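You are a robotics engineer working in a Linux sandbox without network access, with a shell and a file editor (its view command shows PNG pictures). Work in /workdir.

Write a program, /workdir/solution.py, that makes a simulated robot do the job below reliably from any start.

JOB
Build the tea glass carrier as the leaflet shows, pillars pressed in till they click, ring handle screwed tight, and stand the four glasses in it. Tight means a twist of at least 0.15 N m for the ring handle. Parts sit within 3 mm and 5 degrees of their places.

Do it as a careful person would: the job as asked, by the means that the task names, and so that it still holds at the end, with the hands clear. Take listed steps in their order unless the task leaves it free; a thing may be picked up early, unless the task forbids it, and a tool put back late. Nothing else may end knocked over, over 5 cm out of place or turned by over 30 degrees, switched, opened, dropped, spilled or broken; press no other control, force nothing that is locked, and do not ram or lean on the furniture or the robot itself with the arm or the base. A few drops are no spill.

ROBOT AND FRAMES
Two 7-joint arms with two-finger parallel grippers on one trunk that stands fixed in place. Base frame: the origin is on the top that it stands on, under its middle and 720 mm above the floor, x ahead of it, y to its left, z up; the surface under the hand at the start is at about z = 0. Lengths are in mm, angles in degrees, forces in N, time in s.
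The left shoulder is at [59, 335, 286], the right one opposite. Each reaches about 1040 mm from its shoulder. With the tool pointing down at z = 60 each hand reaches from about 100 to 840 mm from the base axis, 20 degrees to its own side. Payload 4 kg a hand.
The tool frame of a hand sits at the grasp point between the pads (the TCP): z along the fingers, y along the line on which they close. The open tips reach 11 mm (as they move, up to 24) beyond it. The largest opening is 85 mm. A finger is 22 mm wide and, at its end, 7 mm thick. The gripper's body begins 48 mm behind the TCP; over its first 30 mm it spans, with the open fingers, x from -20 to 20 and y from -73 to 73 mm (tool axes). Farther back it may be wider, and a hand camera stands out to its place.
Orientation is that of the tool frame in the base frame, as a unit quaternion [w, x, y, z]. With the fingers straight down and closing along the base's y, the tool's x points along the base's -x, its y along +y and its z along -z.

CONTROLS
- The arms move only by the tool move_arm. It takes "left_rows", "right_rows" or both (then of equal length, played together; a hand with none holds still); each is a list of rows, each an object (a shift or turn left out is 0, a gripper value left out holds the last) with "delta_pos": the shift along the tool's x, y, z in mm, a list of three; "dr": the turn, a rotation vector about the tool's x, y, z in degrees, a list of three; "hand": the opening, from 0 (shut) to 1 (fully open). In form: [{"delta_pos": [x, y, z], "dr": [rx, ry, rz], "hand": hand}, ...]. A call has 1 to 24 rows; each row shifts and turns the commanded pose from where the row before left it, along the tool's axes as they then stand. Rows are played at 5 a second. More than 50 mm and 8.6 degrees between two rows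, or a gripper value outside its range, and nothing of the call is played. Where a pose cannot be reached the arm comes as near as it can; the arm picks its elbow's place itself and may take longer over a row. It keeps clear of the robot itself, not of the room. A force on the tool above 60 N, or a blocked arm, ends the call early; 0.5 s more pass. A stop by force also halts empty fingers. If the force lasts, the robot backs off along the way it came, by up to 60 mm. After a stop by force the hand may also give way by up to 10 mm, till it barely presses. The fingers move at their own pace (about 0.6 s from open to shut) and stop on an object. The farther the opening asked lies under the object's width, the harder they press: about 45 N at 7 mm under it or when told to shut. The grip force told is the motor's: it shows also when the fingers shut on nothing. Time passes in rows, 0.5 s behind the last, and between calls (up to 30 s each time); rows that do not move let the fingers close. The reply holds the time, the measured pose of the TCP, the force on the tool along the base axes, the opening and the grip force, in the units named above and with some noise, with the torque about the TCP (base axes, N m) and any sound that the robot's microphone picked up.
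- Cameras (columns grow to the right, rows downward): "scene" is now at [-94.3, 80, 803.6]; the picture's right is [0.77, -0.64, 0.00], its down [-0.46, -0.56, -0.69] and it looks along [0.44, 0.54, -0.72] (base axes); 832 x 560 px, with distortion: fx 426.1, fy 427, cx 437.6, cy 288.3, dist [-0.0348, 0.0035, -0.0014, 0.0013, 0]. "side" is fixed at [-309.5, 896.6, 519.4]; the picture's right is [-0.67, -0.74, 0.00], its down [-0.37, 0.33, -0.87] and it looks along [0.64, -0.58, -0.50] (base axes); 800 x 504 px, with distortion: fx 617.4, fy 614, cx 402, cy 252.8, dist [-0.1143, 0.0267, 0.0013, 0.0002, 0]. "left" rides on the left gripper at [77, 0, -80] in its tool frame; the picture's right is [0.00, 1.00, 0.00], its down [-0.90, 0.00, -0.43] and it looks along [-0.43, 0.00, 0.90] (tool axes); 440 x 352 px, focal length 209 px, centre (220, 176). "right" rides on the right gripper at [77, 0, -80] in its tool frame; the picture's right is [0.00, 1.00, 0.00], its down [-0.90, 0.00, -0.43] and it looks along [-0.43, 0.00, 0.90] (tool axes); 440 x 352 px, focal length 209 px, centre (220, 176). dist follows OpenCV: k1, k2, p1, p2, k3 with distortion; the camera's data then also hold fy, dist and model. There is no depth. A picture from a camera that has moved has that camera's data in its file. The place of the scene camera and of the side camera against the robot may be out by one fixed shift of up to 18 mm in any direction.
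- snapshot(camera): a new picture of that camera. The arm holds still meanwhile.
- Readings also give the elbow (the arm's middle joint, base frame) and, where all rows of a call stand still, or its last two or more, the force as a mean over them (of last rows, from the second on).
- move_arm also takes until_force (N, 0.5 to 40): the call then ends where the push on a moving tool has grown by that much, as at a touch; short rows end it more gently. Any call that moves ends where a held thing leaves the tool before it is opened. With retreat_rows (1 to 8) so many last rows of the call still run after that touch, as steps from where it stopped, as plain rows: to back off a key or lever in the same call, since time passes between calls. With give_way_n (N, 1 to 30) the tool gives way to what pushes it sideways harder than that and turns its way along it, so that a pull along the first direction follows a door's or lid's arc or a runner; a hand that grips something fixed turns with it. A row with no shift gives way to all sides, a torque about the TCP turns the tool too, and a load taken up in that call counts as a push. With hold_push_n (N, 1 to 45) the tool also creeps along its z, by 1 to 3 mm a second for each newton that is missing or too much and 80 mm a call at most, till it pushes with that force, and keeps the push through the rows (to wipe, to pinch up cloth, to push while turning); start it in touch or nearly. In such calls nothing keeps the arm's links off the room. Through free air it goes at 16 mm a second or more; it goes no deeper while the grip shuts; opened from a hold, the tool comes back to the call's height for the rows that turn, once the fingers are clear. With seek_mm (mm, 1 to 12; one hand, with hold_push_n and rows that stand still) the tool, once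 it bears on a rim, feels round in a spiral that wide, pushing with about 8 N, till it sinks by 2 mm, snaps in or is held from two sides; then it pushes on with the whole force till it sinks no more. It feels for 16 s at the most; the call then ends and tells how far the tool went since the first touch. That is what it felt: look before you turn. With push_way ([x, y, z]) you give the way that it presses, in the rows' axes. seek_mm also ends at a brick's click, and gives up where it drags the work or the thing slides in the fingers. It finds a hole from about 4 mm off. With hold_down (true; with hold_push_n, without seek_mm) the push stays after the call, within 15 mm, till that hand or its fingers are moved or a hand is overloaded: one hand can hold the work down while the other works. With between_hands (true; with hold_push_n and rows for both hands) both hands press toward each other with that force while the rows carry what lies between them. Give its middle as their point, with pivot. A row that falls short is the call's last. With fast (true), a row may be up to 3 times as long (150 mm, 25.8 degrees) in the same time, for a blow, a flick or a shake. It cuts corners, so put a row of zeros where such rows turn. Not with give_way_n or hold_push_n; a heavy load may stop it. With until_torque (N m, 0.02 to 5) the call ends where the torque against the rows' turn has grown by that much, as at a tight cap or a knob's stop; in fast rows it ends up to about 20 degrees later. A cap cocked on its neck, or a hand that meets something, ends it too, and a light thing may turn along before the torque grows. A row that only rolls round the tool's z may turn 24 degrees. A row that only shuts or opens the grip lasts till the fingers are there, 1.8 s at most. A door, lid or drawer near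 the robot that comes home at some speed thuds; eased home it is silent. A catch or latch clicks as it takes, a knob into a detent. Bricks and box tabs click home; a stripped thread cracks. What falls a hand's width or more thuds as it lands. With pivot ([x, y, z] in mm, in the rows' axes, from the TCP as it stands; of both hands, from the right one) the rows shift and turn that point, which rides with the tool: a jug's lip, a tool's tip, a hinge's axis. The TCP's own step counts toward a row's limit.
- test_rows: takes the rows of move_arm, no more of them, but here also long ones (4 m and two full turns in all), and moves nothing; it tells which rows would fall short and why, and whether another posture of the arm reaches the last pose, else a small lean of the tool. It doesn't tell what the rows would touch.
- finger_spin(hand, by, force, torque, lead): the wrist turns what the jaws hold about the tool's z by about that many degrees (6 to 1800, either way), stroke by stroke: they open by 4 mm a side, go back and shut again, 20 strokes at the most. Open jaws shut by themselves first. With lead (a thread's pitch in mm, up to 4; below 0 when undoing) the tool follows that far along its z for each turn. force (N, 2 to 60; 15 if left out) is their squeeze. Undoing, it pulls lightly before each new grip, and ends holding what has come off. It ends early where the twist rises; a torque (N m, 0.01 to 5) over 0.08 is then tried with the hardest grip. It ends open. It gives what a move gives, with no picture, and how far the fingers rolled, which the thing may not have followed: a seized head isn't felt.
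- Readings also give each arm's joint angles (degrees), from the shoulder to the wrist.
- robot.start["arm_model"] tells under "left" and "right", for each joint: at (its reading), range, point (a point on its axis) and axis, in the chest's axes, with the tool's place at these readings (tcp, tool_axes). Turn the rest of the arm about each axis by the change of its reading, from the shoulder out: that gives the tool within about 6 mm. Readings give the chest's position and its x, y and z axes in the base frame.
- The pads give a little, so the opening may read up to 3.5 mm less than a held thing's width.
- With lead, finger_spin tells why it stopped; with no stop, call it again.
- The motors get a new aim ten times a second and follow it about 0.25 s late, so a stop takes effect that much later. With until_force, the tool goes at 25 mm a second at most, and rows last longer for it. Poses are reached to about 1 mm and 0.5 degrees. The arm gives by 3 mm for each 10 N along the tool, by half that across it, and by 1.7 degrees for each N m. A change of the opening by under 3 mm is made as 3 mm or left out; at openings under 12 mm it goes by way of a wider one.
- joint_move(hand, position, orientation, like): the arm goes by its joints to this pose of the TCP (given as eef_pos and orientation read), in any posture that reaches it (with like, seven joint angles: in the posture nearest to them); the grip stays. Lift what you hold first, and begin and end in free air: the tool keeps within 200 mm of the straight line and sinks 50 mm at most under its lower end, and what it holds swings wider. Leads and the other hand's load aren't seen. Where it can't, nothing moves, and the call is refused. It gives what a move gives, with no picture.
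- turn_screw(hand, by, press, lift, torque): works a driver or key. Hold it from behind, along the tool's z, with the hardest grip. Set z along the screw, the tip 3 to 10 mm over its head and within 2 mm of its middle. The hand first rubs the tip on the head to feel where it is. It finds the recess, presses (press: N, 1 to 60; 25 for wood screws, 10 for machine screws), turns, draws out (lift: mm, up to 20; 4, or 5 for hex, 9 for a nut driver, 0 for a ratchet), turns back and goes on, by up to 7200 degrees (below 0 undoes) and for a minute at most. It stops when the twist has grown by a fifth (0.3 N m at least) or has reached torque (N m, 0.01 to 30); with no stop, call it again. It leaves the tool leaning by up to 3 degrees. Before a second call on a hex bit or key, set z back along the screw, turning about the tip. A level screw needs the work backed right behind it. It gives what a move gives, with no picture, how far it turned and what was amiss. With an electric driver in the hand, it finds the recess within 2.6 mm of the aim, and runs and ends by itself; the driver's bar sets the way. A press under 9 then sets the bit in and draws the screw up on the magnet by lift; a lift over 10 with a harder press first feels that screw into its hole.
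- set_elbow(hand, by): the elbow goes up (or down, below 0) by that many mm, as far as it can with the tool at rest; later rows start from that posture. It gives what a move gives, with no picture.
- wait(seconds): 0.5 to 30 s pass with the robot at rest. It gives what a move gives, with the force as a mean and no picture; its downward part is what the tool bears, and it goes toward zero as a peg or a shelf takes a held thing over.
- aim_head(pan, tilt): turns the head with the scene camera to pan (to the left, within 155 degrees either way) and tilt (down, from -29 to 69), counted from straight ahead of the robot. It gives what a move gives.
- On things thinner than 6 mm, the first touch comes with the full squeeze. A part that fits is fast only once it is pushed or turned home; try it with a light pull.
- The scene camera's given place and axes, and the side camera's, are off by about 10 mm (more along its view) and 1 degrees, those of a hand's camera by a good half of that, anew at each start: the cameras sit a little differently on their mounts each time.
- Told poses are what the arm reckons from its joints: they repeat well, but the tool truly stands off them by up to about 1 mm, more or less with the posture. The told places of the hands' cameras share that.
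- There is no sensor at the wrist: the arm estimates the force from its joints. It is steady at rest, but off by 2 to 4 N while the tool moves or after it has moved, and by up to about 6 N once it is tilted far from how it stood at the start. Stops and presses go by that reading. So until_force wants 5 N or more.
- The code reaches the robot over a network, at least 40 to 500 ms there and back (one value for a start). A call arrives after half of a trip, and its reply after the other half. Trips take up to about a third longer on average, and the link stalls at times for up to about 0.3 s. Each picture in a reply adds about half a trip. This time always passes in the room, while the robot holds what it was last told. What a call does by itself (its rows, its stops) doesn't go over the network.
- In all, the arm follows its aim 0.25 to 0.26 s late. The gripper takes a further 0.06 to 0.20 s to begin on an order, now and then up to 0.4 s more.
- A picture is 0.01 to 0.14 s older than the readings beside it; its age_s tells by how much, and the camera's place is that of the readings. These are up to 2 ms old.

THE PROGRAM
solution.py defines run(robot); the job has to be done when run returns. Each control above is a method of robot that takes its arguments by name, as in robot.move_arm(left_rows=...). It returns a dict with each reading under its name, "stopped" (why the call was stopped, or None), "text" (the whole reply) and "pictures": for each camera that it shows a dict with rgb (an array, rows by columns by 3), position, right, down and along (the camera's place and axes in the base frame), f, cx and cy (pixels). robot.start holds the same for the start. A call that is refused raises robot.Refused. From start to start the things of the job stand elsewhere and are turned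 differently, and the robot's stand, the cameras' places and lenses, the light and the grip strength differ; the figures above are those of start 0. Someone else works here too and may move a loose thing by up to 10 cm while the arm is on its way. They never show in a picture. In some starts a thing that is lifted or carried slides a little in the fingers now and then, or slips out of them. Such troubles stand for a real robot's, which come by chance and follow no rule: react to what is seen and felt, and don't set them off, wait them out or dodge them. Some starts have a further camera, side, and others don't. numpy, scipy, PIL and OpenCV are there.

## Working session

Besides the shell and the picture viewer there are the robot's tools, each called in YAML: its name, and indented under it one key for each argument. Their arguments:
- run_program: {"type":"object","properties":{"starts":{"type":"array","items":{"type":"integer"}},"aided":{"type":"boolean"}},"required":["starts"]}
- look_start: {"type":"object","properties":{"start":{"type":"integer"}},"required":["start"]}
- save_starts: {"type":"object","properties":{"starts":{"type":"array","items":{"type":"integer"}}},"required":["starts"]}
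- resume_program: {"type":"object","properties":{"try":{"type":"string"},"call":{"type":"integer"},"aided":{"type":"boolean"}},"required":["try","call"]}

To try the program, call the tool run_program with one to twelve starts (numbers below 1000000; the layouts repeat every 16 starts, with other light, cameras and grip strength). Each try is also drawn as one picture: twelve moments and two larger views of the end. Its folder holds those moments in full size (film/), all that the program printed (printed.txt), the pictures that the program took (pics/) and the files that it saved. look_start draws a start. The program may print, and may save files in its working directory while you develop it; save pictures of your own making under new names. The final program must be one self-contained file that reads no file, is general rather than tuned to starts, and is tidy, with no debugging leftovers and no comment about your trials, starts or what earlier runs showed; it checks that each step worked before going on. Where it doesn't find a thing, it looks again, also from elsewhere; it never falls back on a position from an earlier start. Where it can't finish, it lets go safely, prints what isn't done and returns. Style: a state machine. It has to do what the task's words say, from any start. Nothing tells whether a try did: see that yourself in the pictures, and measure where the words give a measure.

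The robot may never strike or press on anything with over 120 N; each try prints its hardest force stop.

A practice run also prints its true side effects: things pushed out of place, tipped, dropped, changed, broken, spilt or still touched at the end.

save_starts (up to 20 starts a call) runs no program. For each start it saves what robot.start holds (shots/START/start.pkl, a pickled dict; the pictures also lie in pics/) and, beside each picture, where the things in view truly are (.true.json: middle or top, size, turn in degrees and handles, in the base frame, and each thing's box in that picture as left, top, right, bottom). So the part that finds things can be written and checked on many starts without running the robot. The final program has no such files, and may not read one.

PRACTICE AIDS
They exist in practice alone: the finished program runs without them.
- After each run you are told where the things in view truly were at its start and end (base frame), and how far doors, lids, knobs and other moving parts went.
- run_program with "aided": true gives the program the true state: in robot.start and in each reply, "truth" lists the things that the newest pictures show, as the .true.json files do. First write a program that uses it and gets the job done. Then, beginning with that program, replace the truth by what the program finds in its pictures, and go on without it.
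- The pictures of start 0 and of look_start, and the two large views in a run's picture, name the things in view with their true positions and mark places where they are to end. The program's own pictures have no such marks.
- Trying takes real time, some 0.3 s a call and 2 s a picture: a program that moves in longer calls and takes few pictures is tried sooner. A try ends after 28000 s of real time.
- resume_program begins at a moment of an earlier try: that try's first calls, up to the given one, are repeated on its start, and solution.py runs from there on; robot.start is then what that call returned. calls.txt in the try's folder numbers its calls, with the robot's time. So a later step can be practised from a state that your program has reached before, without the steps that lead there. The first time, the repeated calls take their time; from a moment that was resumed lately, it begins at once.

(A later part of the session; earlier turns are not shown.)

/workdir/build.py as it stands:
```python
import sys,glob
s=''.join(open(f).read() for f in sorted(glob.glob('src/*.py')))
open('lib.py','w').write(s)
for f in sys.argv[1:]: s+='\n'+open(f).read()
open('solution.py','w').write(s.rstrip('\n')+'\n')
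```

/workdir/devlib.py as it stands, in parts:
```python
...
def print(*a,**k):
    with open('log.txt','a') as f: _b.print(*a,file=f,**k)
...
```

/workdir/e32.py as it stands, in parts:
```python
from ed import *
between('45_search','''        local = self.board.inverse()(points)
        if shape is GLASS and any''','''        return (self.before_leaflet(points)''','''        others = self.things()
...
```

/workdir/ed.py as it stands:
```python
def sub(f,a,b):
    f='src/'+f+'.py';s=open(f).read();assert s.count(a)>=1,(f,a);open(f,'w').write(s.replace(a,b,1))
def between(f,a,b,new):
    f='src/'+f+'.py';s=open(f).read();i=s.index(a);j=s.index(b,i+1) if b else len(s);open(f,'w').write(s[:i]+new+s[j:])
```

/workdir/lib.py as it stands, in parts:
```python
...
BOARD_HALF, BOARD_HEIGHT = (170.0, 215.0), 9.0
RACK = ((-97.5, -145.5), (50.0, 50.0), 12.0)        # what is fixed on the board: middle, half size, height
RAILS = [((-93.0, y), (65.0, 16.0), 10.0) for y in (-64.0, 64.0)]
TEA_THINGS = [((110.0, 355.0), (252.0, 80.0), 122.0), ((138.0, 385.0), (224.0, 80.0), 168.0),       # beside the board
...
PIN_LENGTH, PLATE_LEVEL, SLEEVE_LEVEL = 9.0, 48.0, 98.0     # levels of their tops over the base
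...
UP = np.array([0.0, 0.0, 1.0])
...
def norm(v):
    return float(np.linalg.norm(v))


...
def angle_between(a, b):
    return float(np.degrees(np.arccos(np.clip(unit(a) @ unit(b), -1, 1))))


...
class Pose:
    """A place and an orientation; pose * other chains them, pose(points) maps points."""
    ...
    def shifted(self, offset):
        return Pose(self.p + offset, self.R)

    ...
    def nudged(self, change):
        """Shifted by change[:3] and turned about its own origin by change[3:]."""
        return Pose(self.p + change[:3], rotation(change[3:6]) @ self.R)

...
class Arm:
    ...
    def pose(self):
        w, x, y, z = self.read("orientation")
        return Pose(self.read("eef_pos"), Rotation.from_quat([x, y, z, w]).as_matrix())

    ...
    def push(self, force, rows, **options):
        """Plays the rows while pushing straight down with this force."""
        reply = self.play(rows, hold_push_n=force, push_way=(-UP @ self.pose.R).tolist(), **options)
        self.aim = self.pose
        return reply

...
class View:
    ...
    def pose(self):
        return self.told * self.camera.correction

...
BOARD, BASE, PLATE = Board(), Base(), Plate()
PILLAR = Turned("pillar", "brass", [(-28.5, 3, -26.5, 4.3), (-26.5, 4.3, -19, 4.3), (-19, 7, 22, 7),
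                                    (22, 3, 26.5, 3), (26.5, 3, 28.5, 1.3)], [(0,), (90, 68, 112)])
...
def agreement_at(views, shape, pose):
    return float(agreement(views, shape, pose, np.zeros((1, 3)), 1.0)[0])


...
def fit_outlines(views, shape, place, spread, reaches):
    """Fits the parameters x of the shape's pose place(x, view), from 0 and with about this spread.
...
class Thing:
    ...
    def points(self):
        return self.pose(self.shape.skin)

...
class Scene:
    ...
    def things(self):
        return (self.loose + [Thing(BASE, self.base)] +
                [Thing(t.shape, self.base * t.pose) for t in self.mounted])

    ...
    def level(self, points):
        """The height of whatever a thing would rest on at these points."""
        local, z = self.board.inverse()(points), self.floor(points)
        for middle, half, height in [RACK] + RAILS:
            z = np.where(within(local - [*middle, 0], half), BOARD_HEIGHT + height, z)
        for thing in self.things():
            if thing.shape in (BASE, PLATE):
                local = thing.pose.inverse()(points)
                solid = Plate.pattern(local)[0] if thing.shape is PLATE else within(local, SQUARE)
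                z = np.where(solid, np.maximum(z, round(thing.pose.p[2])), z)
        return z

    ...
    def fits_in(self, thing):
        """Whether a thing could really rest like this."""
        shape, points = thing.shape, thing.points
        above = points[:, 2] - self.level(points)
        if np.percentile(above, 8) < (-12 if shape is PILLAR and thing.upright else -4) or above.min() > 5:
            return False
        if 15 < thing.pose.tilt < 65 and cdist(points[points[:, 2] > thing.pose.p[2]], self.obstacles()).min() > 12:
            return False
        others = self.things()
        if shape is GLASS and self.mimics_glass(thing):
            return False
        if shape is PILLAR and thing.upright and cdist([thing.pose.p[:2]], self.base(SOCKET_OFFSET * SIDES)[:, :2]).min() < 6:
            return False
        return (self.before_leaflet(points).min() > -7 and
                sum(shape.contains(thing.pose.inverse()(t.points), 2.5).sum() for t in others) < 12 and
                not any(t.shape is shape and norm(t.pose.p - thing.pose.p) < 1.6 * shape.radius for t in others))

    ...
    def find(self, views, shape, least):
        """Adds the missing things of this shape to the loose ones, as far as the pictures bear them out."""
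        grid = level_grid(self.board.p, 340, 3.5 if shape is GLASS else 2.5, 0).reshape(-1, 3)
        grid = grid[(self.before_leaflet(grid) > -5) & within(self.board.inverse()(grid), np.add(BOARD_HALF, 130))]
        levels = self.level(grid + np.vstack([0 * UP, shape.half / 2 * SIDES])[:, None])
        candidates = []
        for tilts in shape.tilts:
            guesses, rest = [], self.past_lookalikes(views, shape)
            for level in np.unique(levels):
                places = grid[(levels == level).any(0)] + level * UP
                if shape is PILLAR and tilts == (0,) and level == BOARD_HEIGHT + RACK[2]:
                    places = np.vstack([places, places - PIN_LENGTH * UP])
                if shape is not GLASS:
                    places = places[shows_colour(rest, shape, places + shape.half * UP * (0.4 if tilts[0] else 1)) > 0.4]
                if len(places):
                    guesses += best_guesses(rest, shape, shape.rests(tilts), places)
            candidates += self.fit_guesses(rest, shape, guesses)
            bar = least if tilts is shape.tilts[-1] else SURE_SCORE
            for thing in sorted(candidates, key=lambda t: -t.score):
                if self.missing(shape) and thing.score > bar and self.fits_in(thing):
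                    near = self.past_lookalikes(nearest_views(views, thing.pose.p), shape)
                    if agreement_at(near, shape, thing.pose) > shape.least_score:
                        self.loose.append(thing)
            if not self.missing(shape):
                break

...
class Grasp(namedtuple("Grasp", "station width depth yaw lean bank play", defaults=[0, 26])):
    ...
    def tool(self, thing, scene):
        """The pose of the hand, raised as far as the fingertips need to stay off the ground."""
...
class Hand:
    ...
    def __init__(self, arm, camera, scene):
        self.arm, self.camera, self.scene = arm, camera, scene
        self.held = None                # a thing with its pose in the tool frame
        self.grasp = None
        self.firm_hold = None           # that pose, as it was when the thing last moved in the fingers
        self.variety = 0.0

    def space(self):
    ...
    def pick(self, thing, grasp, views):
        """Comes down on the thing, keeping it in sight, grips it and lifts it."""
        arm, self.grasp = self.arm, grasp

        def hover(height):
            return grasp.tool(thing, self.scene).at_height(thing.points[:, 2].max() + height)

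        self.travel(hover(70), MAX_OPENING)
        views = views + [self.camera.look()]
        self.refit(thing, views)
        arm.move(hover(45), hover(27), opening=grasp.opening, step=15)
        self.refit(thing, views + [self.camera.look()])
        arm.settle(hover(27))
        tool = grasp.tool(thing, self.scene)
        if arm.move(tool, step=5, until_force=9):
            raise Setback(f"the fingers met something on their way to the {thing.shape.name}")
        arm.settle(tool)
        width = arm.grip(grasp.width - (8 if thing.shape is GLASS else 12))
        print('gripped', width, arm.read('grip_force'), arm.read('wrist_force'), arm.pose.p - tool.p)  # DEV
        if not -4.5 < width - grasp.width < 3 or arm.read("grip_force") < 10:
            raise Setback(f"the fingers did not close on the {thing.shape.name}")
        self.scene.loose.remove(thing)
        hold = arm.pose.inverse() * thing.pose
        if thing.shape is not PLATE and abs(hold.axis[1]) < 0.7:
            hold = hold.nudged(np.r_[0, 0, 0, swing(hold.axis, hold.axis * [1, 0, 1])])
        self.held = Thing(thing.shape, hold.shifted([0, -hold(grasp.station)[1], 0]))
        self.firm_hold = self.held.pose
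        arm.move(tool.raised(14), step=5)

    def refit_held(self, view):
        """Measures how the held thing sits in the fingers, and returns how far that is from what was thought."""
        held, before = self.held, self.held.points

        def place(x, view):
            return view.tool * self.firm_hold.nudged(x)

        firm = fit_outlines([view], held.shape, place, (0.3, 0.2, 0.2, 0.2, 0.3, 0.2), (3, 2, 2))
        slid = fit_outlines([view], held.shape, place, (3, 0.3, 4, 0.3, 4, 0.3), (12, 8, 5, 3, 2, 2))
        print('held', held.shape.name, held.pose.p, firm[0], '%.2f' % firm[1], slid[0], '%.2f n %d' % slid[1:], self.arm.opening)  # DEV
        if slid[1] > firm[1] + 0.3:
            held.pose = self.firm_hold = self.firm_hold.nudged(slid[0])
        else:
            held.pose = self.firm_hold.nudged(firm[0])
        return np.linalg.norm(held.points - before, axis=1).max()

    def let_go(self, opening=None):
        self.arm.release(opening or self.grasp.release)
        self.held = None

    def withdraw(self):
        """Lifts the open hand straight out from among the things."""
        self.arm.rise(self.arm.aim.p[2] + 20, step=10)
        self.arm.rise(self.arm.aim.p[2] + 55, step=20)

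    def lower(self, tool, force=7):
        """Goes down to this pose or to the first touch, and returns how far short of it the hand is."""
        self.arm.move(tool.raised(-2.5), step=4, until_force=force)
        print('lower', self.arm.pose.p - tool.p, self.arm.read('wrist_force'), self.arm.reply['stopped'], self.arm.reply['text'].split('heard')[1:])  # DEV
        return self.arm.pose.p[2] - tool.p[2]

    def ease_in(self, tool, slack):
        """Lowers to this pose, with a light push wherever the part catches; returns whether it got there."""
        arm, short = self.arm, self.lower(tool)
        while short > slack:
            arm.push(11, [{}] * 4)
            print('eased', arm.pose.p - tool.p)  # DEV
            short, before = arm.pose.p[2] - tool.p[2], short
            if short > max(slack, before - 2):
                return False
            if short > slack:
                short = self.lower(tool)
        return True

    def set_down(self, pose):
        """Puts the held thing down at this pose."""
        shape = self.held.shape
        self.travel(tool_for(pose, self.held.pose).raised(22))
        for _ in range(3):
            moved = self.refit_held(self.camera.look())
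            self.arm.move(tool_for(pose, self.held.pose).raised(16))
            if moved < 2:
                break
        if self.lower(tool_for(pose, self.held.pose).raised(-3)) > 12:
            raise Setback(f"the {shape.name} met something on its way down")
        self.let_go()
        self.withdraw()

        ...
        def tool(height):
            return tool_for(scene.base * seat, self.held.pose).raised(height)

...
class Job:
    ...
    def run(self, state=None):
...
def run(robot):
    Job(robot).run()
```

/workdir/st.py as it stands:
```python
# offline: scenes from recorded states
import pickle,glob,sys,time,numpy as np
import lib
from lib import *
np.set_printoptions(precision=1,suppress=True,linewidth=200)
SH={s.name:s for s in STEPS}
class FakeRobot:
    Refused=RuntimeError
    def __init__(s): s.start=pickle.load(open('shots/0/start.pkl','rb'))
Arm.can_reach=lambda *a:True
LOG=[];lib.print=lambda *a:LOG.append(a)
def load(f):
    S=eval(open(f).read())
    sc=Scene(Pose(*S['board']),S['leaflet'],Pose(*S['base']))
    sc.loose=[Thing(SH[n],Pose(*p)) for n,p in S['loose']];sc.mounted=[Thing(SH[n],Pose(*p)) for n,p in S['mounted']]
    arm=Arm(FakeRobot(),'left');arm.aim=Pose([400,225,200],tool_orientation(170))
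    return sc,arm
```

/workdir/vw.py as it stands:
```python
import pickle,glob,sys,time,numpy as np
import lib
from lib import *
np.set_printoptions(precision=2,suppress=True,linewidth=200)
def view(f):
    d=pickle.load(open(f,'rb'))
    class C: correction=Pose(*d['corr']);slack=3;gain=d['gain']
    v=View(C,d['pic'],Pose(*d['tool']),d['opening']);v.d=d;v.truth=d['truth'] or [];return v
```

```bash
cd /workdir && cat > e34.py <<'EOF'
from ed import *
sub('10_core','RAILS = [','RACK_HOLE_OFFSET = 27.5\nRAILS = [')
sub('45_search','''        for thing in self.things():
            if thing.shape in (BASE, PLATE):''','''        z = z - PIN_LENGTH * (np.linalg.norm(abs(local[..., :2] - RACK[0]) - RACK_HOLE_OFFSET, axis=-1) < 8)
        for thing in self.things():
            if thing.shape in (BASE, PLATE):''')
sub('45_search','''        above = points[:, 2] - self.level(points)
        if np.percentile(above, 8) < (-12 if shape is PILLAR and thing.upright else -4) or above.min() > 5:''','''        on_its_pin = shape is PILLAR and thing.upright
        above = points[:, 2] - self.level(thing.pose.p if on_its_pin else points)
        if np.percentile(above, 8) < -4 or above.min() > 5:''')
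sub('45_search','if shape is PILLAR and thing.upright and cdist(','if on_its_pin and cdist(')
sub('45_search','''                if shape is PILLAR and tilts == (0,) and level == BOARD_HEIGHT + RACK[2]:
                    places = np.vstack([places, places - PIN_LENGTH * UP])
''','')
between('60_hand','''    def refit_held(self, view):''','''    def let_go(''','''    def refit_held(self, view):
        """Measures how the held thing sits in the fingers, and returns how far that is from what was thought.

        One picture tells little about depth, so the simplest account that fits is taken: the thing has
        not moved, or it has slid straight down or up, or it has moved in any way.
        """
        held, before = self.held, self.held.points

        def fit(spread, reaches, down=0 * UP, start=0.0):
            def hold(x):
                return self.firm_hold.nudged(x[:6]).shifted((start + x[6]) * down)

            x, support, _ = fit_outlines([view], held.shape, lambda x, view: view.tool * hold(x), (*spread, 2), reaches)
            print('held', held.shape.name, held.pose.p, start, x, '%.2f' % support, self.arm.opening)  # DEV
            return support, hold(x)

        support, held.pose = fit((0.3, 0.2, 0.2, 0.2, 0.3, 0.2), (3, 2, 2))
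        if support < 0.7:
            downs = (self.down_at_pick, -UP @ view.tool.R)
            slid = [fit((0.3, 0.2, 0.3, 0.2, 1, 0.2), (3, 2, 2), down, start)
                    for down in downs[:1 + (angle_between(*downs) > 15)] for start in (-8, -4, 4, 8, 12, 16)]
            moved = fit((3, 0.3, 4, 0.3, 4, 0.3), (12, 8, 5, 3, 2, 2))
            best = max([(share - 0.25, pose) for share, pose in slid] + [(moved[0] - 0.35, moved[1])], key=lambda fit: fit[0])
            if best[0] > support:
                held.pose = self.firm_hold = best[1]
        return np.linalg.norm(held.points - before, axis=1).max()

''')
sub('60_hand','''        self.variety = 0.0
''','''        self.down_at_pick = None        # the way it hung then, in the tool frame
        self.variety = 0.0
''')
sub('60_hand','''        self.firm_hold = self.held.pose
''','''        self.firm_hold, self.down_at_pick = self.held.pose, -UP @ tool.R
''')
between('60_hand','''        arm, short = self.arm, self.lower(tool)''','''    def set_down(''','''        arm, clicks, before = self.arm, self.arm.clicks, np.inf
        while (short := self.lower(tool)) > slack and arm.clicks == clicks:
            arm.push(11, [{}] * 4)
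            print('eased', arm.pose.p - tool.p, arm.clicks - clicks)  # DEV
            gain = short - (short := arm.pose.p[2] - tool.p[2])
            if short < slack or gain < 2:
                break
        return short < slack or arm.clicks > clicks

''')
sub('60_hand','arm, clicks, before = self.arm, self.arm.clicks, np.inf','arm, clicks = self.arm, self.arm.clicks')
sub('60_hand','''            gain = short - (short := arm.pose.p[2] - tool.p[2])
            if short < slack or gain < 2:
''','''            before, short = short, arm.pose.p[2] - tool.p[2]
            if short < slack or short > before - 2:
''')
EOF
python3 e34.py && python3 build.py devlib.py && cat > o25.py <<'EOF'
# replay the held-part fits of recorded runs
from vw import *
from st import SH,LOG
TN={'pillar':'brass pillar','plate':'teal hole plate','sleeve':'red sleeve','ring handle':'ring handle','glass':'tea glass'}
class A: opening=0
def go(run):
    H=None;o=[];E=[]
    for f in sorted(glob.glob(run+'/view*.pkl')):
        d=pickle.load(open(f,'rb'));h=d.get('held')
        if not h: H=None;ptool=Pose(*d['tool']);continue
        v=view(f);n,p,R=h
        if H is None: H=Hand(A,None,None);H.held=Thing(SH[n],Pose(p,R));H.firm_hold=H.held.pose;H.down_at_pick=-UP@ptool.R
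        fh=H.firm_hold;H.refit_held(v);P=v.tool*H.held.pose
        T=[t for t in v.truth if t['name']==TN[n]]
        if not T: continue
        t=min(T,key=lambda t:norm(t['centre']-P.p));e=t['centre']-P.p+(3*UP if n=='plate' else 0)
        if norm(e)>40: continue
        E.append(norm(e))
        if norm(e)>3 or fh is not H.firm_hold: o.append('%s %s %s err %s tilt %s/%.0f %s'%(run[5:],f[-7:-4],n[:5],np.round(e,1),t.get('tilt'),P.tilt,'JUMP %s'%np.round(H.firm_hold.p-fh.p,1) if fh is not H.firm_hold else ''))
    return o,E
if __name__=='__main__':
    from multiprocessing import Pool
    E=[]
    for o,e in Pool(2).imap(go,sorted(r for a in sys.argv[1:] for r in glob.glob('runs/'+a+'*'))):
        E+=e
        for x in o: print(x)
    print(len(E),np.percentile(E,[50,90,99]))
EOF
time python3 o25.py 017 018 024_start80 025
```

```text
017_start48 030 pilla err [-0.1 -0.3  0.9] tilt 0/0 JUMP [0.9 0.  2.6]
017_start48 090 glass err [ 1.8 -1.6  4.7] tilt 3/3 JUMP [-0.8  0.1  3.3]
017_start48 091 glass err [ 1.4 -1.5  4.1] tilt 1/0 
017_start49 020 pilla err [ 0.9  0.2 -0.9] tilt 0/0 JUMP [ 0.1 -0.  -1.6]
017_start49 057 ring  err [1.2 0.1 1. ] tilt 101/103 JUMP [-1.1 -0.5  1.7]
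017_start49 094 glass err [-1.  -2.5  1.7] tilt 3/0 
017_start49 095 glass err [-0.2 -3.2  1.2] tilt 3/0 
017_start51 030 pilla err [ 0.4  0.1 -0.6] tilt 0/0 JUMP [ 0.1 -0.  -1.3]
017_start51 035 pilla err [-0.3 -0.  15.4] tilt 0/0 JUMP [-0.1  0.1 15.4]
017_start52 059 ring  err [-0.6  0.8  1.6] tilt 2/1 JUMP [-0.9 -0.2  7.2]
017_start53 066 ring  err [ 0.1  1.  -2.3] tilt 1/1 JUMP [ 2.4 -0.1 -1.1]
017_start55 056 ring  err [-0.5  0.1  1.2] tilt 102/104 JUMP [-0.1 -0.1  2. ]
017_start56 024 pilla err [ 1.1 -0.1 -0.5] tilt 0/1 JUMP [ 0.4 -0.2  1.6]
017_start56 034 pilla err [ 0.5  0.  -1.6] tilt 1/1 JUMP [ 0.  -0.1 -2.2]
017_start58 039 plate err [-0.5  0.4 -0.4] tilt 4/4 JUMP [ 0.5 -0.3 -3. ]
017_start58 051 ring  err [-0.6  0.  -0.6] tilt 0/0 JUMP [1.1 0.  1.4]
017_start58 101 glass err [-0.9 -1.8  2.4] tilt 82/85 
017_start58 102 glass err [-0.4 -1.9  2.5] tilt 84/86 
017_start59 029 pilla err [ 0.2 -0.6 -0.5] tilt 1/1 JUMP [-0.7  0.3 -0.5]
017_start59 035 pilla err [ 0.2  0.3 -0.9] tilt 0/0 JUMP [-0.3  0.3 -1.4]
017_start59 040 plate err [ 0.5 -0.5  0.4] tilt 5/5 JUMP [-0.1  0.6 -2.6]
017_start63 047 pilla err [ 0.2 -0.1 -0.9] tilt 0/1 JUMP [ 0.1  0.1 -0.8]
017_start63 076 ring  err [0.1 1.2 1.1] tilt 0/0 JUMP [-1.8  0.3  1.3]
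018_start64 032 pilla err [1.2 1.1 2. ] tilt 0/0 JUMP [0.8 0.1 2.2]
018_start64 033 pilla err [1.  0.4 2.9] tilt 0/0 
018_start64 150 ring  err [-0.7  0.2  1.3] tilt 1/0 JUMP [0.1 0.  6.4]
018_start64 194 glass err [ 0.3 -4.  -3.5] tilt 4/0 
018_start64 195 glass err [ 0.4 -3.7 -4. ] tilt 4/0 
018_start65 050 sleev err [ 1.4 -0.   0.5] tilt 0/0 JUMP [-1.1  0.4 -0.4]
018_start67 052 sleev err [-1.  -1.5  0.4] tilt 178/1 JUMP [ 0.5 -0.1  0.8]
018_start67 070 ring  err [-0.2 -0.9 -1.1] tilt 0/0 JUMP [ 0.8 -0.1  1.1]
018_start67 075 ring  err [ 0.1 -0.1  1.8] tilt 0/0 JUMP [-0.1 -0.   2. ]
018_start72 032 pilla err [-0.7 -1.8  2.1] tilt 0/1 JUMP [ 0.1 -0.1 -1.3]
018_start72 101 glass err [0.3 3.6 4.8] tilt 4/1 JUMP [ 1.1 -0.1  6.7]
018_start72 102 glass err [0.2 3.  4.5] tilt 4/1 
018_start73 032 pilla err [ 0.9  0.1 -0.7] tilt 0/0 JUMP [ 0.  -0.  -1.3]
018_start73 144 ring  err [ 0.6 -0.7 -0.7] tilt 1/0 JUMP [ 0.7 -0.7  0.4]
018_start73 148 ring  err [ 1.2 -0.5  0.5] tilt 0/0 JUMP [ 1.  -0.6  0.8]
018_start73 179 glass err [ 4.  -4.8  3.6] tilt 2/0 JUMP [-5.1  0.1  2.3]
018_start73 180 glass err [ 4.  -4.   4.5] tilt 2/0 
018_start74 038 pilla err [-0.1 -1.1 -1.9] tilt 0/1 JUMP [-0.  -0.1 -1.9]
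018_start74 062 ring  err [ 0.  -1.9 -3.4] tilt 0/0 
018_start74 063 ring  err [-0.3 -1.7 -0.4] tilt 0/0 JUMP [-0.1 -0.   3.6]
018_start75 039 pilla err [ 0.2  0.6 -1.6] tilt 0/0 JUMP [ 0.   0.  -1.8]
018_start75 068 ring  err [0.8 0.2 0.3] tilt 0/0 JUMP [-0.1 -0.5 -0.3]
018_start77 038 pilla err [ 0.1  0.6 -0.4] tilt 0/0 JUMP [ 0.1  0.1 -1.3]
018_start77 062 ring  err [-0.3 -0.4 -0.7] tilt 0/0 JUMP [-0.1  0.6 -0.4]
018_start78 039 pilla err [ 0.  -0.3 -0. ] tilt 0/1 JUMP [-0.5  0.2 -0.1]
018_start78 069 ring  err [ 0.7 -0.3  1.3] tilt 0/1 JUMP [ 0.  -0.1  1.8]
018_start79 064 ring  err [-1.3 -0.9  0.8] tilt 1/0 JUMP [ 1.3 -0.   1.3]
018_start79 121 glass err [6.1 3.9 3.5] tilt 99/95 JUMP [-6.6 -0.1  3.2]
018_start79 122 glass err [6.2 4.  2.3] tilt 89/85 
018_start79 128 glass err [-0.8  0.5 -4.7] tilt 9/0 
018_start91 069 ring  err [ 0.8 -0.8  0.8] tilt 1/1 JUMP [ 1.8 -0.2  0.2]
024_start80 026 pilla err [1.7 0.7 2. ] tilt 1/0 JUMP [ 1.  -0.1  2.8]
024_start80 027 pilla err [2.  1.  2.4] tilt 1/0 
024_start80 145 sleev err [0.8 1.  2.5] tilt 107/89 JUMP [-6.6  0.   6.3]
024_start80 146 sleev err [-1.1  0.5 -0.1] tilt 167/3 JUMP [-1.1 -0.1 -1.1]
024_start80 153 sleev err [-0.7 -0.   0.7] tilt 177/3 JUMP [-1.4 -0.1  0.6]
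025_start88 103 ring  err [ 0.1 -0.7  0.6] tilt 102/103 JUMP [-0.   0.4  1.6]
025_start89 196 glass err [ 3.   1.3 -3.3] tilt 90/85 
025_start90 042 pilla err [ 0.1 -0.4 -0.8] tilt 0/1 JUMP [ 0.1 -0.1 -0.9]
025_start90 182 glass err [-2.  -2.4 -1.8] tilt 2/0 JUMP [-1.9  0.   4.3]
025_start90 183 glass err [-2.3 -2.  -1.4] tilt 3/1 
025_start92 038 pilla err [-1.8  3.3 -5.4] tilt 1/2 JUMP [0.5 0.2 3.1]
025_start92 039 pilla err [-2.1  2.7 -5.8] tilt 2/0 
025_start92 040 pilla err [-1.1  2.  -4.7] tilt 9/8 JUMP [-3.7  0.1 -0.8]
025_start92 041 pilla err [-2.  -0.7 -5.3] tilt 0/0 
025_start92 042 pilla err [-3.3 -1.7 -4.4] tilt 0/4 JUMP [1.4 0.1 1. ]
025_start92 043 pilla err [-4.7 -2.9 -5. ] tilt 5/5 JUMP [ 1.9 -0.  -0.2]
025_start92 044 pilla err [-2.1 -1.3 -5.1] tilt 10/10 JUMP [-3.7 -0.  -0.8]
025_start92 045 pilla err [-1.3 -1.3 -5.8] tilt 0/0 
025_start92 046 pilla err [-9.3 -6.9 -4. ] tilt 19/7 JUMP [ 4.1 -0.   2. ]
025_start92 047 pilla err [-0.4  3.  -5.3] tilt 5/5 JUMP [-1.2  0.2  1. ]
025_start92 048 pilla err [ 0.   2.3 -5.3] tilt 2/0 
025_start92 049 pilla err [-4.2  6.4 -6.6] tilt 20/0 
025_start92 050 pilla err [-1.1  3.6 -6.4] tilt 6/6 JUMP [-0.3  0.   2. ]
025_start92 051 pilla err [ 0.1  2.7 -6.7] tilt 1/2 JUMP [-1.   0.   0.4]
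025_start93 029 pilla err [ 0.3 -0.1  0.8] tilt 0/1 JUMP [ 0.   0.  16.1]
025_start93 032 pilla err [ 1.  -1.2  3. ] tilt 4/1 JUMP [-3.5  0.1 -2.6]
025_start93 033 pilla err [ 0.6 -1.3  3.3] tilt 1/3 
025_start93 034 pilla err [ 0.4 -1.6  2.9] tilt 1/3 
025_start93 035 pilla err [ 0.6 -1.1  3.1] tilt 0/3 
025_start93 036 pilla err [ 0.6 -1.9  2.9] tilt 0/3 
025_start93 037 pilla err [ 0.5 -1.5  3.1] tilt 1/3 
025_start93 051 pilla err [-0.5 -0.1  1.6] tilt 0/1 JUMP [-0. -0.  3.]
025_start93 107 ring  err [-0.1  0.   1.9] tilt 0/0 JUMP [-0.  -0.1  6.8]
025_start93 108 ring  err [0.  0.  3.1] tilt 1/1 
025_start94 135 glass err [-3.  -5.5  4.3] tilt 4/2 JUMP [-2.2 -0.1  6.6]
025_start94 136 glass err [-2.  -5.7  3.9] tilt 3/0 
025_start94 141 glass err [ 3.  -0.7  0.7] tilt 1/0 
025_start94 169 glass err [ 2.8  0.9 -1.9] tilt 83/85 
025_start94 170 glass err [-0.8  0.1  1. ] tilt 87/85 JUMP [-3.  -0.2  3.2]
025_start95 038 pilla err [-2.2  2.3 -4.9] tilt 1/0 JUMP [-0.  -0.1  3.8]
025_start95 039 pilla err [-2.9  3.  -2.8] tilt 0/0 JUMP [-0.1 -0.   1.8]
025_start95 040 pilla err [-2.4  2.5 -4.1] tilt 2/1 
025_start95 041 pilla err [-5.7  5.5 -1.3] tilt 18/2 
025_start95 042 pilla err [-1.1  0.1 -8.8] tilt 18/4 JUMP [-6.7 -0.  -7.5]
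025_start95 043 pilla err [-1.8  0.7 -1. ] tilt 11/2 JUMP [0.  0.  7.8]
025_start95 044 pilla err [-2.3  1.4  4.2] tilt 9/6 JUMP [ 0.1 -0.1  4.9]
025_start95 045 pilla err [-3.4  2.3  4.2] tilt 12/8 JUMP [1.7 0.1 0.4]
025_start95 046 pilla err [-3.   2.8 16.6] tilt 16/3 JUMP [-0.  -0.  11.6]
025_start95 047 pilla err [-3.8  3.2 16. ] tilt 37/3 JUMP [ 0.   0.  -2.2]
025_start95 048 pilla err [ 2.6  3.9 16.3] tilt 37/3 
025_start95 049 pilla err [ 2.   4.3 30.4] tilt 37/3 JUMP [ 0.1 -0.  13.4]
025_start95 177 glass err [1.7 1.2 1.2] tilt 93/92 JUMP [-1.   0.1  2.3]
025_start95 178 glass err [2.4 1.2 1.6] tilt 86/85 
878 [0.9 2.1 8. ]
real	0m10.995s
user	0m18.281s
sys	0m0.989s
```

```bash
cd /workdir && cat > o26.py <<'EOF'
# dataset of hypotheses for held fits
from vw import *
from st import SH,LOG
TN={'pillar':'brass pillar','plate':'teal hole plate','sleeve':'red sleeve','ring handle':'ring handle','glass':'tea glass'}
def go(run):
    first=True;out=[]
    for f in sorted(glob.glob(run+'/view*.pkl')):
        d=pickle.load(open(f,'rb'));h=d.get('held')
        if not h: first=True;ptool=Pose(*d['tool']);continue
        if not first: continue
        first=False
        v=view(f);n,p,R=h;sh=SH[n];H0=Pose(p,R);P=v.tool*H0
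        T=[t for t in v.truth if t['name']==TN[n]]
        if not T: continue
        t=min(T,key=lambda t:norm(t['centre']-P.p));c=t['centre']+(3*UP if n=='plate' else 0)
        if norm(c-P.p)>20: continue
        g=-UP@ptool.R
        for s in (0,5,10,15):
            H=H0.shifted(-s*g)
            def fit(spread,reaches,down=0*UP,start=0.0):
                hold=lambda x:H.nudged(x[:6]).shifted((start+x[6])*down)
                x,sup,seen=fit_outlines([v],sh,lambda x,view:view.tool*hold(x),(*spread,2),reaches)
                Q=v.tool*hold(x)
                return (sup,seen,agreement_at([v],sh,Q),norm(Q.p-c),norm((Q.p-c)[:2]),norm(hold(x).p-H.p))
            rows=[fit((0.3,0.2,0.2,0.2,0.3,0.2),(3,2,2)),fit((3,0.3,4,0.3,4,0.3),(12,8,5,3,2,2))]+[fit((0.3,0.2,0.3,0.2,1,0.2),(3,2,2),g,st) for st in (-8,-4,0,4,8,12,16)]
            out.append((run[5:]+f[-7:-4],n,s,norm(c-P.p),np.array(rows)))
    return out
if __name__=='__main__':
    from multiprocessing import Pool
    D=sum(Pool(2).map(go,sorted(r for a in sys.argv[1:] for r in glob.glob('runs/'+a+'*'))),[])
    pickle.dump(D,open('heldset.pk','wb'));print(len(D))
EOF
time python3 o26.py 017 018 024 025 && cat > o27.py <<'EOF'
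import pickle,numpy as np
np.set_printoptions(precision=2,suppress=True,linewidth=200)
D=pickle.load(open('heldset.pk','rb'))
def ev(name,rule):
    print(name)
    for n in ('pillar','sleeve','ring handle','plate','glass'):
        o=[]
        for s in (0,5,10,15):
            E=np.array([d[4][rule(d[4],n),3:5] for d in D if d[1]==n and d[2]==s and d[3]<2.5])
            o.append('s%d: n%d >3:%d >5:%d xy>2:%d'%(s,len(E),(E[:,0]>3).sum(),(E[:,0]>5).sum(),(E[:,1]>2).sum()))
        print('  %-12s'%n,' | '.join(o))
def mk(ws,wa,pm,ps):
    def rule(R,n):
        sc=ws*R[:,0]+wa*R[:,2];sc[1]-=pm;sc[2:]-=ps;return sc.argmax()
    return rule
ev('old',mk(1,0,.3,9))
ev('sup',mk(1,0,.35,.25))
ev('agr',mk(0,1,.12,.07))
ev('both',mk(.3,1,.2,.12))
EOF
python3 o27.py
```

```text
multiprocessing.pool.RemoteTraceback: 
"""
Traceback (most recent call last):
  File "/workdir/o26.py", line 15, in go
    t=min(T,key=lambda t:norm(t['centre']-P.p));c=t['centre']+(3*UP if n=='plate' else 0)
                                                  ~~~~~~~~~~~^^~~~~~~~~~~~~~~~~~~~~~~~~~~
TypeError: can only concatenate list (not "int") to list
"""

The above exception was the direct cause of the following exception:

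Traceback (most recent call last):
  File "/workdir/o26.py", line 30, in <module>
    D=sum(Pool(2).map(go,sorted(r for a in sys.argv[1:] for r in glob.glob('runs/'+a+'*'))),[])
          ~~~~~~~~~~~^^^^^^^^^^^^^^^^^^^^^^^^^^^^^^^^^^^^^^^^^^^^^^^^^^^^^^^^^^^^^^^^^^^^^^
TypeError: can only concatenate list (not "int") to list

real	0m0.381s
user	0m0.446s
sys	0m0.111s
python3.13: can't open file '/workdir/o27.py': [Errno 2] No such file or directory
```

```bash
cd /workdir && sed -i "s/c=t\['centre'\]+(3\*UP if n=='plate' else 0)/c=t['centre']+3*UP*(n=='plate')/" o26.py && cat > o27.py <<'EOF'
import pickle,numpy as np
np.set_printoptions(precision=2,suppress=True,linewidth=200)
D=pickle.load(open('heldset.pk','rb'))
def ev(name,rule):
    print(name)
    for n in ('pillar','sleeve','ring handle','plate','glass'):
        o=[]
        for s in (0,5,10,15):
            E=np.array([d[4][rule(d[4],n),3:5] for d in D if d[1]==n and d[2]==s and d[3]<2.5])
            o.append('s%d: n%d >3:%d >5:%d xy>2:%d'%(s,len(E),(E[:,0]>3).sum(),(E[:,0]>5).sum(),(E[:,1]>2).sum()))
        print('  %-12s'%n,' | '.join(o))
def mk(ws,wa,pm,ps):
    def rule(R,n):
        sc=ws*R[:,0]+wa*R[:,2];sc[1]-=pm;sc[2:]-=ps;return sc.argmax()
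    return rule
if __name__=='__main__':
  ev('old',mk(1,0,.3,9))
  ev('sup',mk(1,0,.35,.25))
  ev('agr',mk(0,1,.12,.07))
  ev('both',mk(.3,1,.2,.12))
EOF
time python3 o26.py 017 018 024 025 && python3 o27.py
```

```text
2272
old
  pillar       s0: n230 >3:2 >5:1 xy>2:3 | s5: n230 >3:90 >5:39 xy>2:67 | s10: n230 >3:225 >5:209 xy>2:160 | s15: n230 >3:229 >5:229 xy>2:145
  sleeve       s0: n42 >3:0 >5:0 xy>2:0 | s5: n42 >3:2 >5:0 xy>2:7 | s10: n42 >3:34 >5:11 xy>2:31 | s15: n42 >3:42 >5:36 xy>2:40
  ring handle  s0: n92 >3:0 >5:0 xy>2:0 | s5: n92 >3:4 >5:3 xy>2:2 | s10: n92 >3:44 >5:39 xy>2:36 | s15: n92 >3:78 >5:73 xy>2:47
  plate        s0: n39 >3:0 >5:0 xy>2:0 | s5: n39 >3:0 >5:0 xy>2:0 | s10: n39 >3:2 >5:2 xy>2:1 | s15: n39 >3:32 >5:32 xy>2:1
  glass        s0: n136 >3:1 >5:1 xy>2:5 | s5: n136 >3:107 >5:23 xy>2:31 | s10: n136 >3:131 >5:127 xy>2:19 | s15: n136 >3:132 >5:131 xy>2:25
sup
  pillar       s0: n230 >3:7 >5:6 xy>2:3 | s5: n230 >3:41 >5:30 xy>2:19 | s10: n230 >3:38 >5:33 xy>2:21 | s15: n230 >3:28 >5:27 xy>2:10
  sleeve       s0: n42 >3:0 >5:0 xy>2:0 | s5: n42 >3:1 >5:0 xy>2:0 | s10: n42 >3:1 >5:0 xy>2:0 | s15: n42 >3:0 >5:0 xy>2:0
  ring handle  s0: n92 >3:0 >5:0 xy>2:0 | s5: n92 >3:1 >5:1 xy>2:0 | s10: n92 >3:2 >5:2 xy>2:2 | s15: n92 >3:2 >5:2 xy>2:0
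  plate        s0: n39 >3:0 >5:0 xy>2:0 | s5: n39 >3:0 >5:0 xy>2:0 | s10: n39 >3:0 >5:0 xy>2:0 | s15: n39 >3:0 >5:0 xy>2:0
  glass        s0: n136 >3:1 >5:1 xy>2:5 | s5: n136 >3:78 >5:20 xy>2:10 | s10: n136 >3:73 >5:65 xy>2:14 | s15: n136 >3:37 >5:34 xy>2:12
agr
  pillar       s0: n230 >3:2 >5:1 xy>2:0 | s5: n230 >3:21 >5:7 xy>2:17 | s10: n230 >3:25 >5:20 xy>2:22 | s15: n230 >3:4 >5:3 xy>2:3
  sleeve       s0: n42 >3:0 >5:0 xy>2:0 | s5: n42 >3:0 >5:0 xy>2:0 | s10: n42 >3:0 >5:0 xy>2:0 | s15: n42 >3:0 >5:0 xy>2:0
  ring handle  s0: n92 >3:0 >5:0 xy>2:0 | s5: n92 >3:3 >5:2 xy>2:2 | s10: n92 >3:3 >5:0 xy>2:1 | s15: n92 >3:1 >5:0 xy>2:0
  plate        s0: n39 >3:0 >5:0 xy>2:0 | s5: n39 >3:0 >5:0 xy>2:0 | s10: n39 >3:0 >5:0 xy>2:0 | s15: n39 >3:0 >5:0 xy>2:0
  glass        s0: n136 >3:7 >5:3 xy>2:9 | s5: n136 >3:40 >5:5 xy>2:23 | s10: n136 >3:14 >5:6 xy>2:14 | s15: n136 >3:3 >5:1 xy>2:5
both
  pillar       s0: n230 >3:1 >5:0 xy>2:1 | s5: n230 >3:23 >5:8 xy>2:22 | s10: n230 >3:25 >5:23 xy>2:25 | s15: n230 >3:4 >5:4 xy>2:4
  sleeve       s0: n42 >3:0 >5:0 xy>2:0 | s5: n42 >3:1 >5:0 xy>2:0 | s10: n42 >3:1 >5:0 xy>2:0 | s15: n42 >3:0 >5:0 xy>2:0
  ring handle  s0: n92 >3:0 >5:0 xy>2:0 | s5: n92 >3:1 >5:1 xy>2:0 | s10: n92 >3:1 >5:0 xy>2:2 | s15: n92 >3:0 >5:0 xy>2:0
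  plate        s0: n39 >3:0 >5:0 xy>2:0 | s5: n39 >3:0 >5:0 xy>2:0 | s10: n39 >3:0 >5:0 xy>2:0 | s15: n39 >3:0 >5:0 xy>2:0
  glass        s0: n136 >3:4 >5:1 xy>2:7 | s5: n136 >3:34 >5:4 xy>2:14 | s10: n136 >3:16 >5:8 xy>2:13 | s15: n136 >3:5 >5:3 xy>2:5
real	1m7.154s
user	2m1.101s
sys	0m1.531s
```

```bash
cd /workdir && cat > o28.py <<'EOF'
from o27 import *
ev('a',mk(.2,1,.3,.1))
ev('b',mk(.2,1,9,.1))
ev('c',mk(.3,1,.35,.12))
ev('d',mk(.1,1,.25,.08))
for d in D:
    if d[2]==0 and d[3]>=2.5:
        print(d[0],d[1],'%.1f'%d[3],[ (int(k),round(d[4][k,3],1),round(d[4][k,4],1)) for k in (mk(1,0,.3,9)(d[4],0),mk(.2,1,.3,.1)(d[4],0),mk(.3,1,.2,.12)(d[4],0),d[4][:,3].argmin())])
EOF
python3 o28.py | sed 's/np.float64//g'
```

```text
a
  pillar       s0: n230 >3:1 >5:0 xy>2:0 | s5: n230 >3:0 >5:0 xy>2:0 | s10: n230 >3:3 >5:1 xy>2:2 | s15: n230 >3:1 >5:1 xy>2:1
  sleeve       s0: n42 >3:0 >5:0 xy>2:0 | s5: n42 >3:0 >5:0 xy>2:0 | s10: n42 >3:1 >5:0 xy>2:0 | s15: n42 >3:0 >5:0 xy>2:0
  ring handle  s0: n92 >3:0 >5:0 xy>2:0 | s5: n92 >3:1 >5:1 xy>2:0 | s10: n92 >3:1 >5:0 xy>2:1 | s15: n92 >3:0 >5:0 xy>2:0
  plate        s0: n39 >3:0 >5:0 xy>2:0 | s5: n39 >3:0 >5:0 xy>2:0 | s10: n39 >3:0 >5:0 xy>2:0 | s15: n39 >3:0 >5:0 xy>2:0
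  glass        s0: n136 >3:1 >5:1 xy>2:5 | s5: n136 >3:27 >5:4 xy>2:10 | s10: n136 >3:14 >5:6 xy>2:12 | s15: n136 >3:4 >5:2 xy>2:4
b
  pillar       s0: n230 >3:1 >5:0 xy>2:0 | s5: n230 >3:0 >5:0 xy>2:0 | s10: n230 >3:3 >5:1 xy>2:0 | s15: n230 >3:1 >5:1 xy>2:0
  sleeve       s0: n42 >3:0 >5:0 xy>2:0 | s5: n42 >3:0 >5:0 xy>2:0 | s10: n42 >3:1 >5:0 xy>2:0 | s15: n42 >3:0 >5:0 xy>2:0
  ring handle  s0: n92 >3:0 >5:0 xy>2:0 | s5: n92 >3:1 >5:1 xy>2:0 | s10: n92 >3:1 >5:0 xy>2:1 | s15: n92 >3:0 >5:0 xy>2:0
  plate        s0: n39 >3:0 >5:0 xy>2:0 | s5: n39 >3:0 >5:0 xy>2:0 | s10: n39 >3:0 >5:0 xy>2:0 | s15: n39 >3:0 >5:0 xy>2:0
  glass        s0: n136 >3:1 >5:1 xy>2:5 | s5: n136 >3:27 >5:4 xy>2:10 | s10: n136 >3:14 >5:6 xy>2:12 | s15: n136 >3:4 >5:2 xy>2:4
c
  pillar       s0: n230 >3:1 >5:0 xy>2:0 | s5: n230 >3:1 >5:1 xy>2:0 | s10: n230 >3:2 >5:1 xy>2:2 | s15: n230 >3:1 >5:1 xy>2:1
  sleeve       s0: n42 >3:0 >5:0 xy>2:0 | s5: n42 >3:1 >5:0 xy>2:0 | s10: n42 >3:1 >5:0 xy>2:0 | s15: n42 >3:0 >5:0 xy>2:0
  ring handle  s0: n92 >3:0 >5:0 xy>2:0 | s5: n92 >3:1 >5:1 xy>2:0 | s10: n92 >3:1 >5:0 xy>2:1 | s15: n92 >3:0 >5:0 xy>2:0
  plate        s0: n39 >3:0 >5:0 xy>2:0 | s5: n39 >3:0 >5:0 xy>2:0 | s10: n39 >3:0 >5:0 xy>2:0 | s15: n39 >3:0 >5:0 xy>2:0
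  glass        s0: n136 >3:1 >5:1 xy>2:4 | s5: n136 >3:25 >5:3 xy>2:8 | s10: n136 >3:15 >5:8 xy>2:12 | s15: n136 >3:5 >5:2 xy>2:4
d
  pillar       s0: n230 >3:1 >5:0 xy>2:0 | s5: n230 >3:0 >5:0 xy>2:0 | s10: n230 >3:4 >5:1 xy>2:2 | s15: n230 >3:1 >5:1 xy>2:1
  sleeve       s0: n42 >3:0 >5:0 xy>2:0 | s5: n42 >3:0 >5:0 xy>2:0 | s10: n42 >3:1 >5:0 xy>2:0 | s15: n42 >3:0 >5:0 xy>2:0
  ring handle  s0: n92 >3:0 >5:0 xy>2:0 | s5: n92 >3:0 >5:0 xy>2:0 | s10: n92 >3:2 >5:0 xy>2:1 | s15: n92 >3:0 >5:0 xy>2:0
  plate        s0: n39 >3:0 >5:0 xy>2:0 | s5: n39 >3:0 >5:0 xy>2:0 | s10: n39 >3:0 >5:0 xy>2:0 | s15: n39 >3:0 >5:0 xy>2:0
  glass        s0: n136 >3:2 >5:1 xy>2:6 | s5: n136 >3:27 >5:4 xy>2:10 | s10: n136 >3:14 >5:6 xy>2:12 | s15: n136 >3:3 >5:0 xy>2:4
017_start49051 ring handle 2.6 [(0, (2.2), (1.7)), (0, (2.2), (1.7)), (0, (2.2), (1.7)), (1, (2.0), (2.0))]
017_start49094 glass 3.2 [(0, (3.2), (2.7)), (0, (3.2), (2.7)), (0, (3.2), (2.7)), (3, (2.9), (2.6))]
017_start52059 ring handle 5.7 [(1, (1.9), (1.0)), (6, (0.7), (0.5)), (1, (1.9), (1.0)), (6, (0.7), (0.5))]
017_start58039 plate 2.7 [(1, (0.7), (0.7)), (1, (0.7), (0.7)), (1, (0.7), (0.7)), (1, (0.7), (0.7))]
017_start59040 plate 3.0 [(1, (0.8), (0.7)), (1, (0.8), (0.7)), (1, (0.8), (0.7)), (1, (0.8), (0.7))]
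018_start64150 ring handle 5.1 [(1, (1.5), (1.0)), (6, (2.1), (0.8)), (6, (2.1), (0.8)), (5, (1.5), (0.7))]
018_start64190 glass 2.9 [(0, (2.6), (1.8)), (0, (2.6), (1.8)), (1, (1.9), (1.9)), (1, (1.9), (1.9))]
018_start64194 glass 5.3 [(0, (5.3), (4.0)), (6, (5.8), (4.0)), (6, (5.8), (4.0)), (1, (4.0), (3.2))]
018_start72032 pillar 4.0 [(1, (2.7), (1.8)), (3, (2.8), (1.9)), (3, (2.8), (1.9)), (1, (2.7), (1.8))]
018_start72101 glass 4.2 [(0, (4.0), (3.6)), (6, (6.0), (3.6)), (6, (6.0), (3.6)), (1, (3.0), (2.8))]
018_start73179 glass 3.1 [(1, (7.2), (6.2)), (1, (7.2), (6.2)), (1, (7.2), (6.2)), (4, (2.5), (2.2))]
018_start74062 ring handle 3.9 [(0, (3.9), (1.9)), (5, (2.0), (1.7)), (5, (2.0), (1.7)), (1, (1.7), (1.5))]
018_start79121 glass 4.0 [(1, (8.0), (7.2)), (1, (8.0), (7.2)), (1, (8.0), (7.2)), (3, (1.9), (1.7))]
018_start79128 glass 4.9 [(0, (4.8), (1.0)), (8, (15.8), (14.7)), (1, (3.0), (2.7)), (1, (3.0), (2.7))]
024_start80068 pillar 2.7 [(0, (2.8), (2.5)), (0, (2.8), (2.5)), (0, (2.8), (2.5)), (5, (1.9), (1.6))]
024_start80145 sleeve 6.7 [(1, (1.4), (0.9)), (7, (4.4), (1.3)), (7, (4.4), (1.3)), (1, (1.4), (0.9))]
024_start85241 pillar 6.0 [(0, (6.0), (1.6)), (8, (8.6), (3.8)), (8, (8.6), (3.8)), (5, (2.9), (2.2))]
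025_start89196 glass 4.9 [(0, (4.6), (3.3)), (6, (5.1), (3.0)), (6, (5.1), (3.0)), (5, (3.3), (3.2))]
025_start90146 glass 2.6 [(0, (2.5), (1.6)), (1, (2.3), (0.8)), (1, (2.3), (0.8)), (1, (2.3), (0.8))]
025_start90176 glass 2.6 [(0, (2.6), (2.0)), (5, (3.0), (1.9)), (5, (3.0), (1.9)), (0, (2.6), (2.0))]
025_start90182 glass 2.9 [(1, (1.6), (1.5)), (5, (3.6), (3.1)), (5, (3.6), (3.1)), (1, (1.6), (1.5))]
025_start92038 pillar 9.1 [(1, (6.6), (3.7)), (5, (5.4), (3.1)), (5, (5.4), (3.1)), (6, (4.7), (3.1))]
025_start93029 pillar 15.3 [(1, (12.0), (4.1)), (8, (0.9), (0.3)), (8, (0.9), (0.3)), (7, (0.5), (0.2))]
025_start93107 ring handle 4.9 [(1, (0.8), (0.7)), (5, (0.9), (0.1)), (5, (0.9), (0.1)), (1, (0.8), (0.7))]
025_start93215 glass 2.7 [(0, (2.7), (1.1)), (0, (2.7), (1.1)), (0, (2.7), (1.1)), (5, (2.1), (1.2))]
025_start94135 glass 3.8 [(1, (7.6), (6.3)), (5, (4.0), (3.3)), (1, (7.6), (6.3)), (0, (3.8), (3.3))]
025_start94141 glass 3.1 [(0, (3.1), (3.1)), (0, (3.1), (3.1)), (0, (3.1), (3.1)), (1, (2.9), (2.9))]
025_start94169 glass 3.7 [(1, (1.2), (1.2)), (0, (3.5), (2.9)), (1, (1.2), (1.2)), (1, (1.2), (1.2))]
025_start95038 pillar 9.3 [(0, (9.3), (3.3)), (6, (4.1), (3.1)), (6, (4.1), (3.1)), (7, (3.9), (3.1))]
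```

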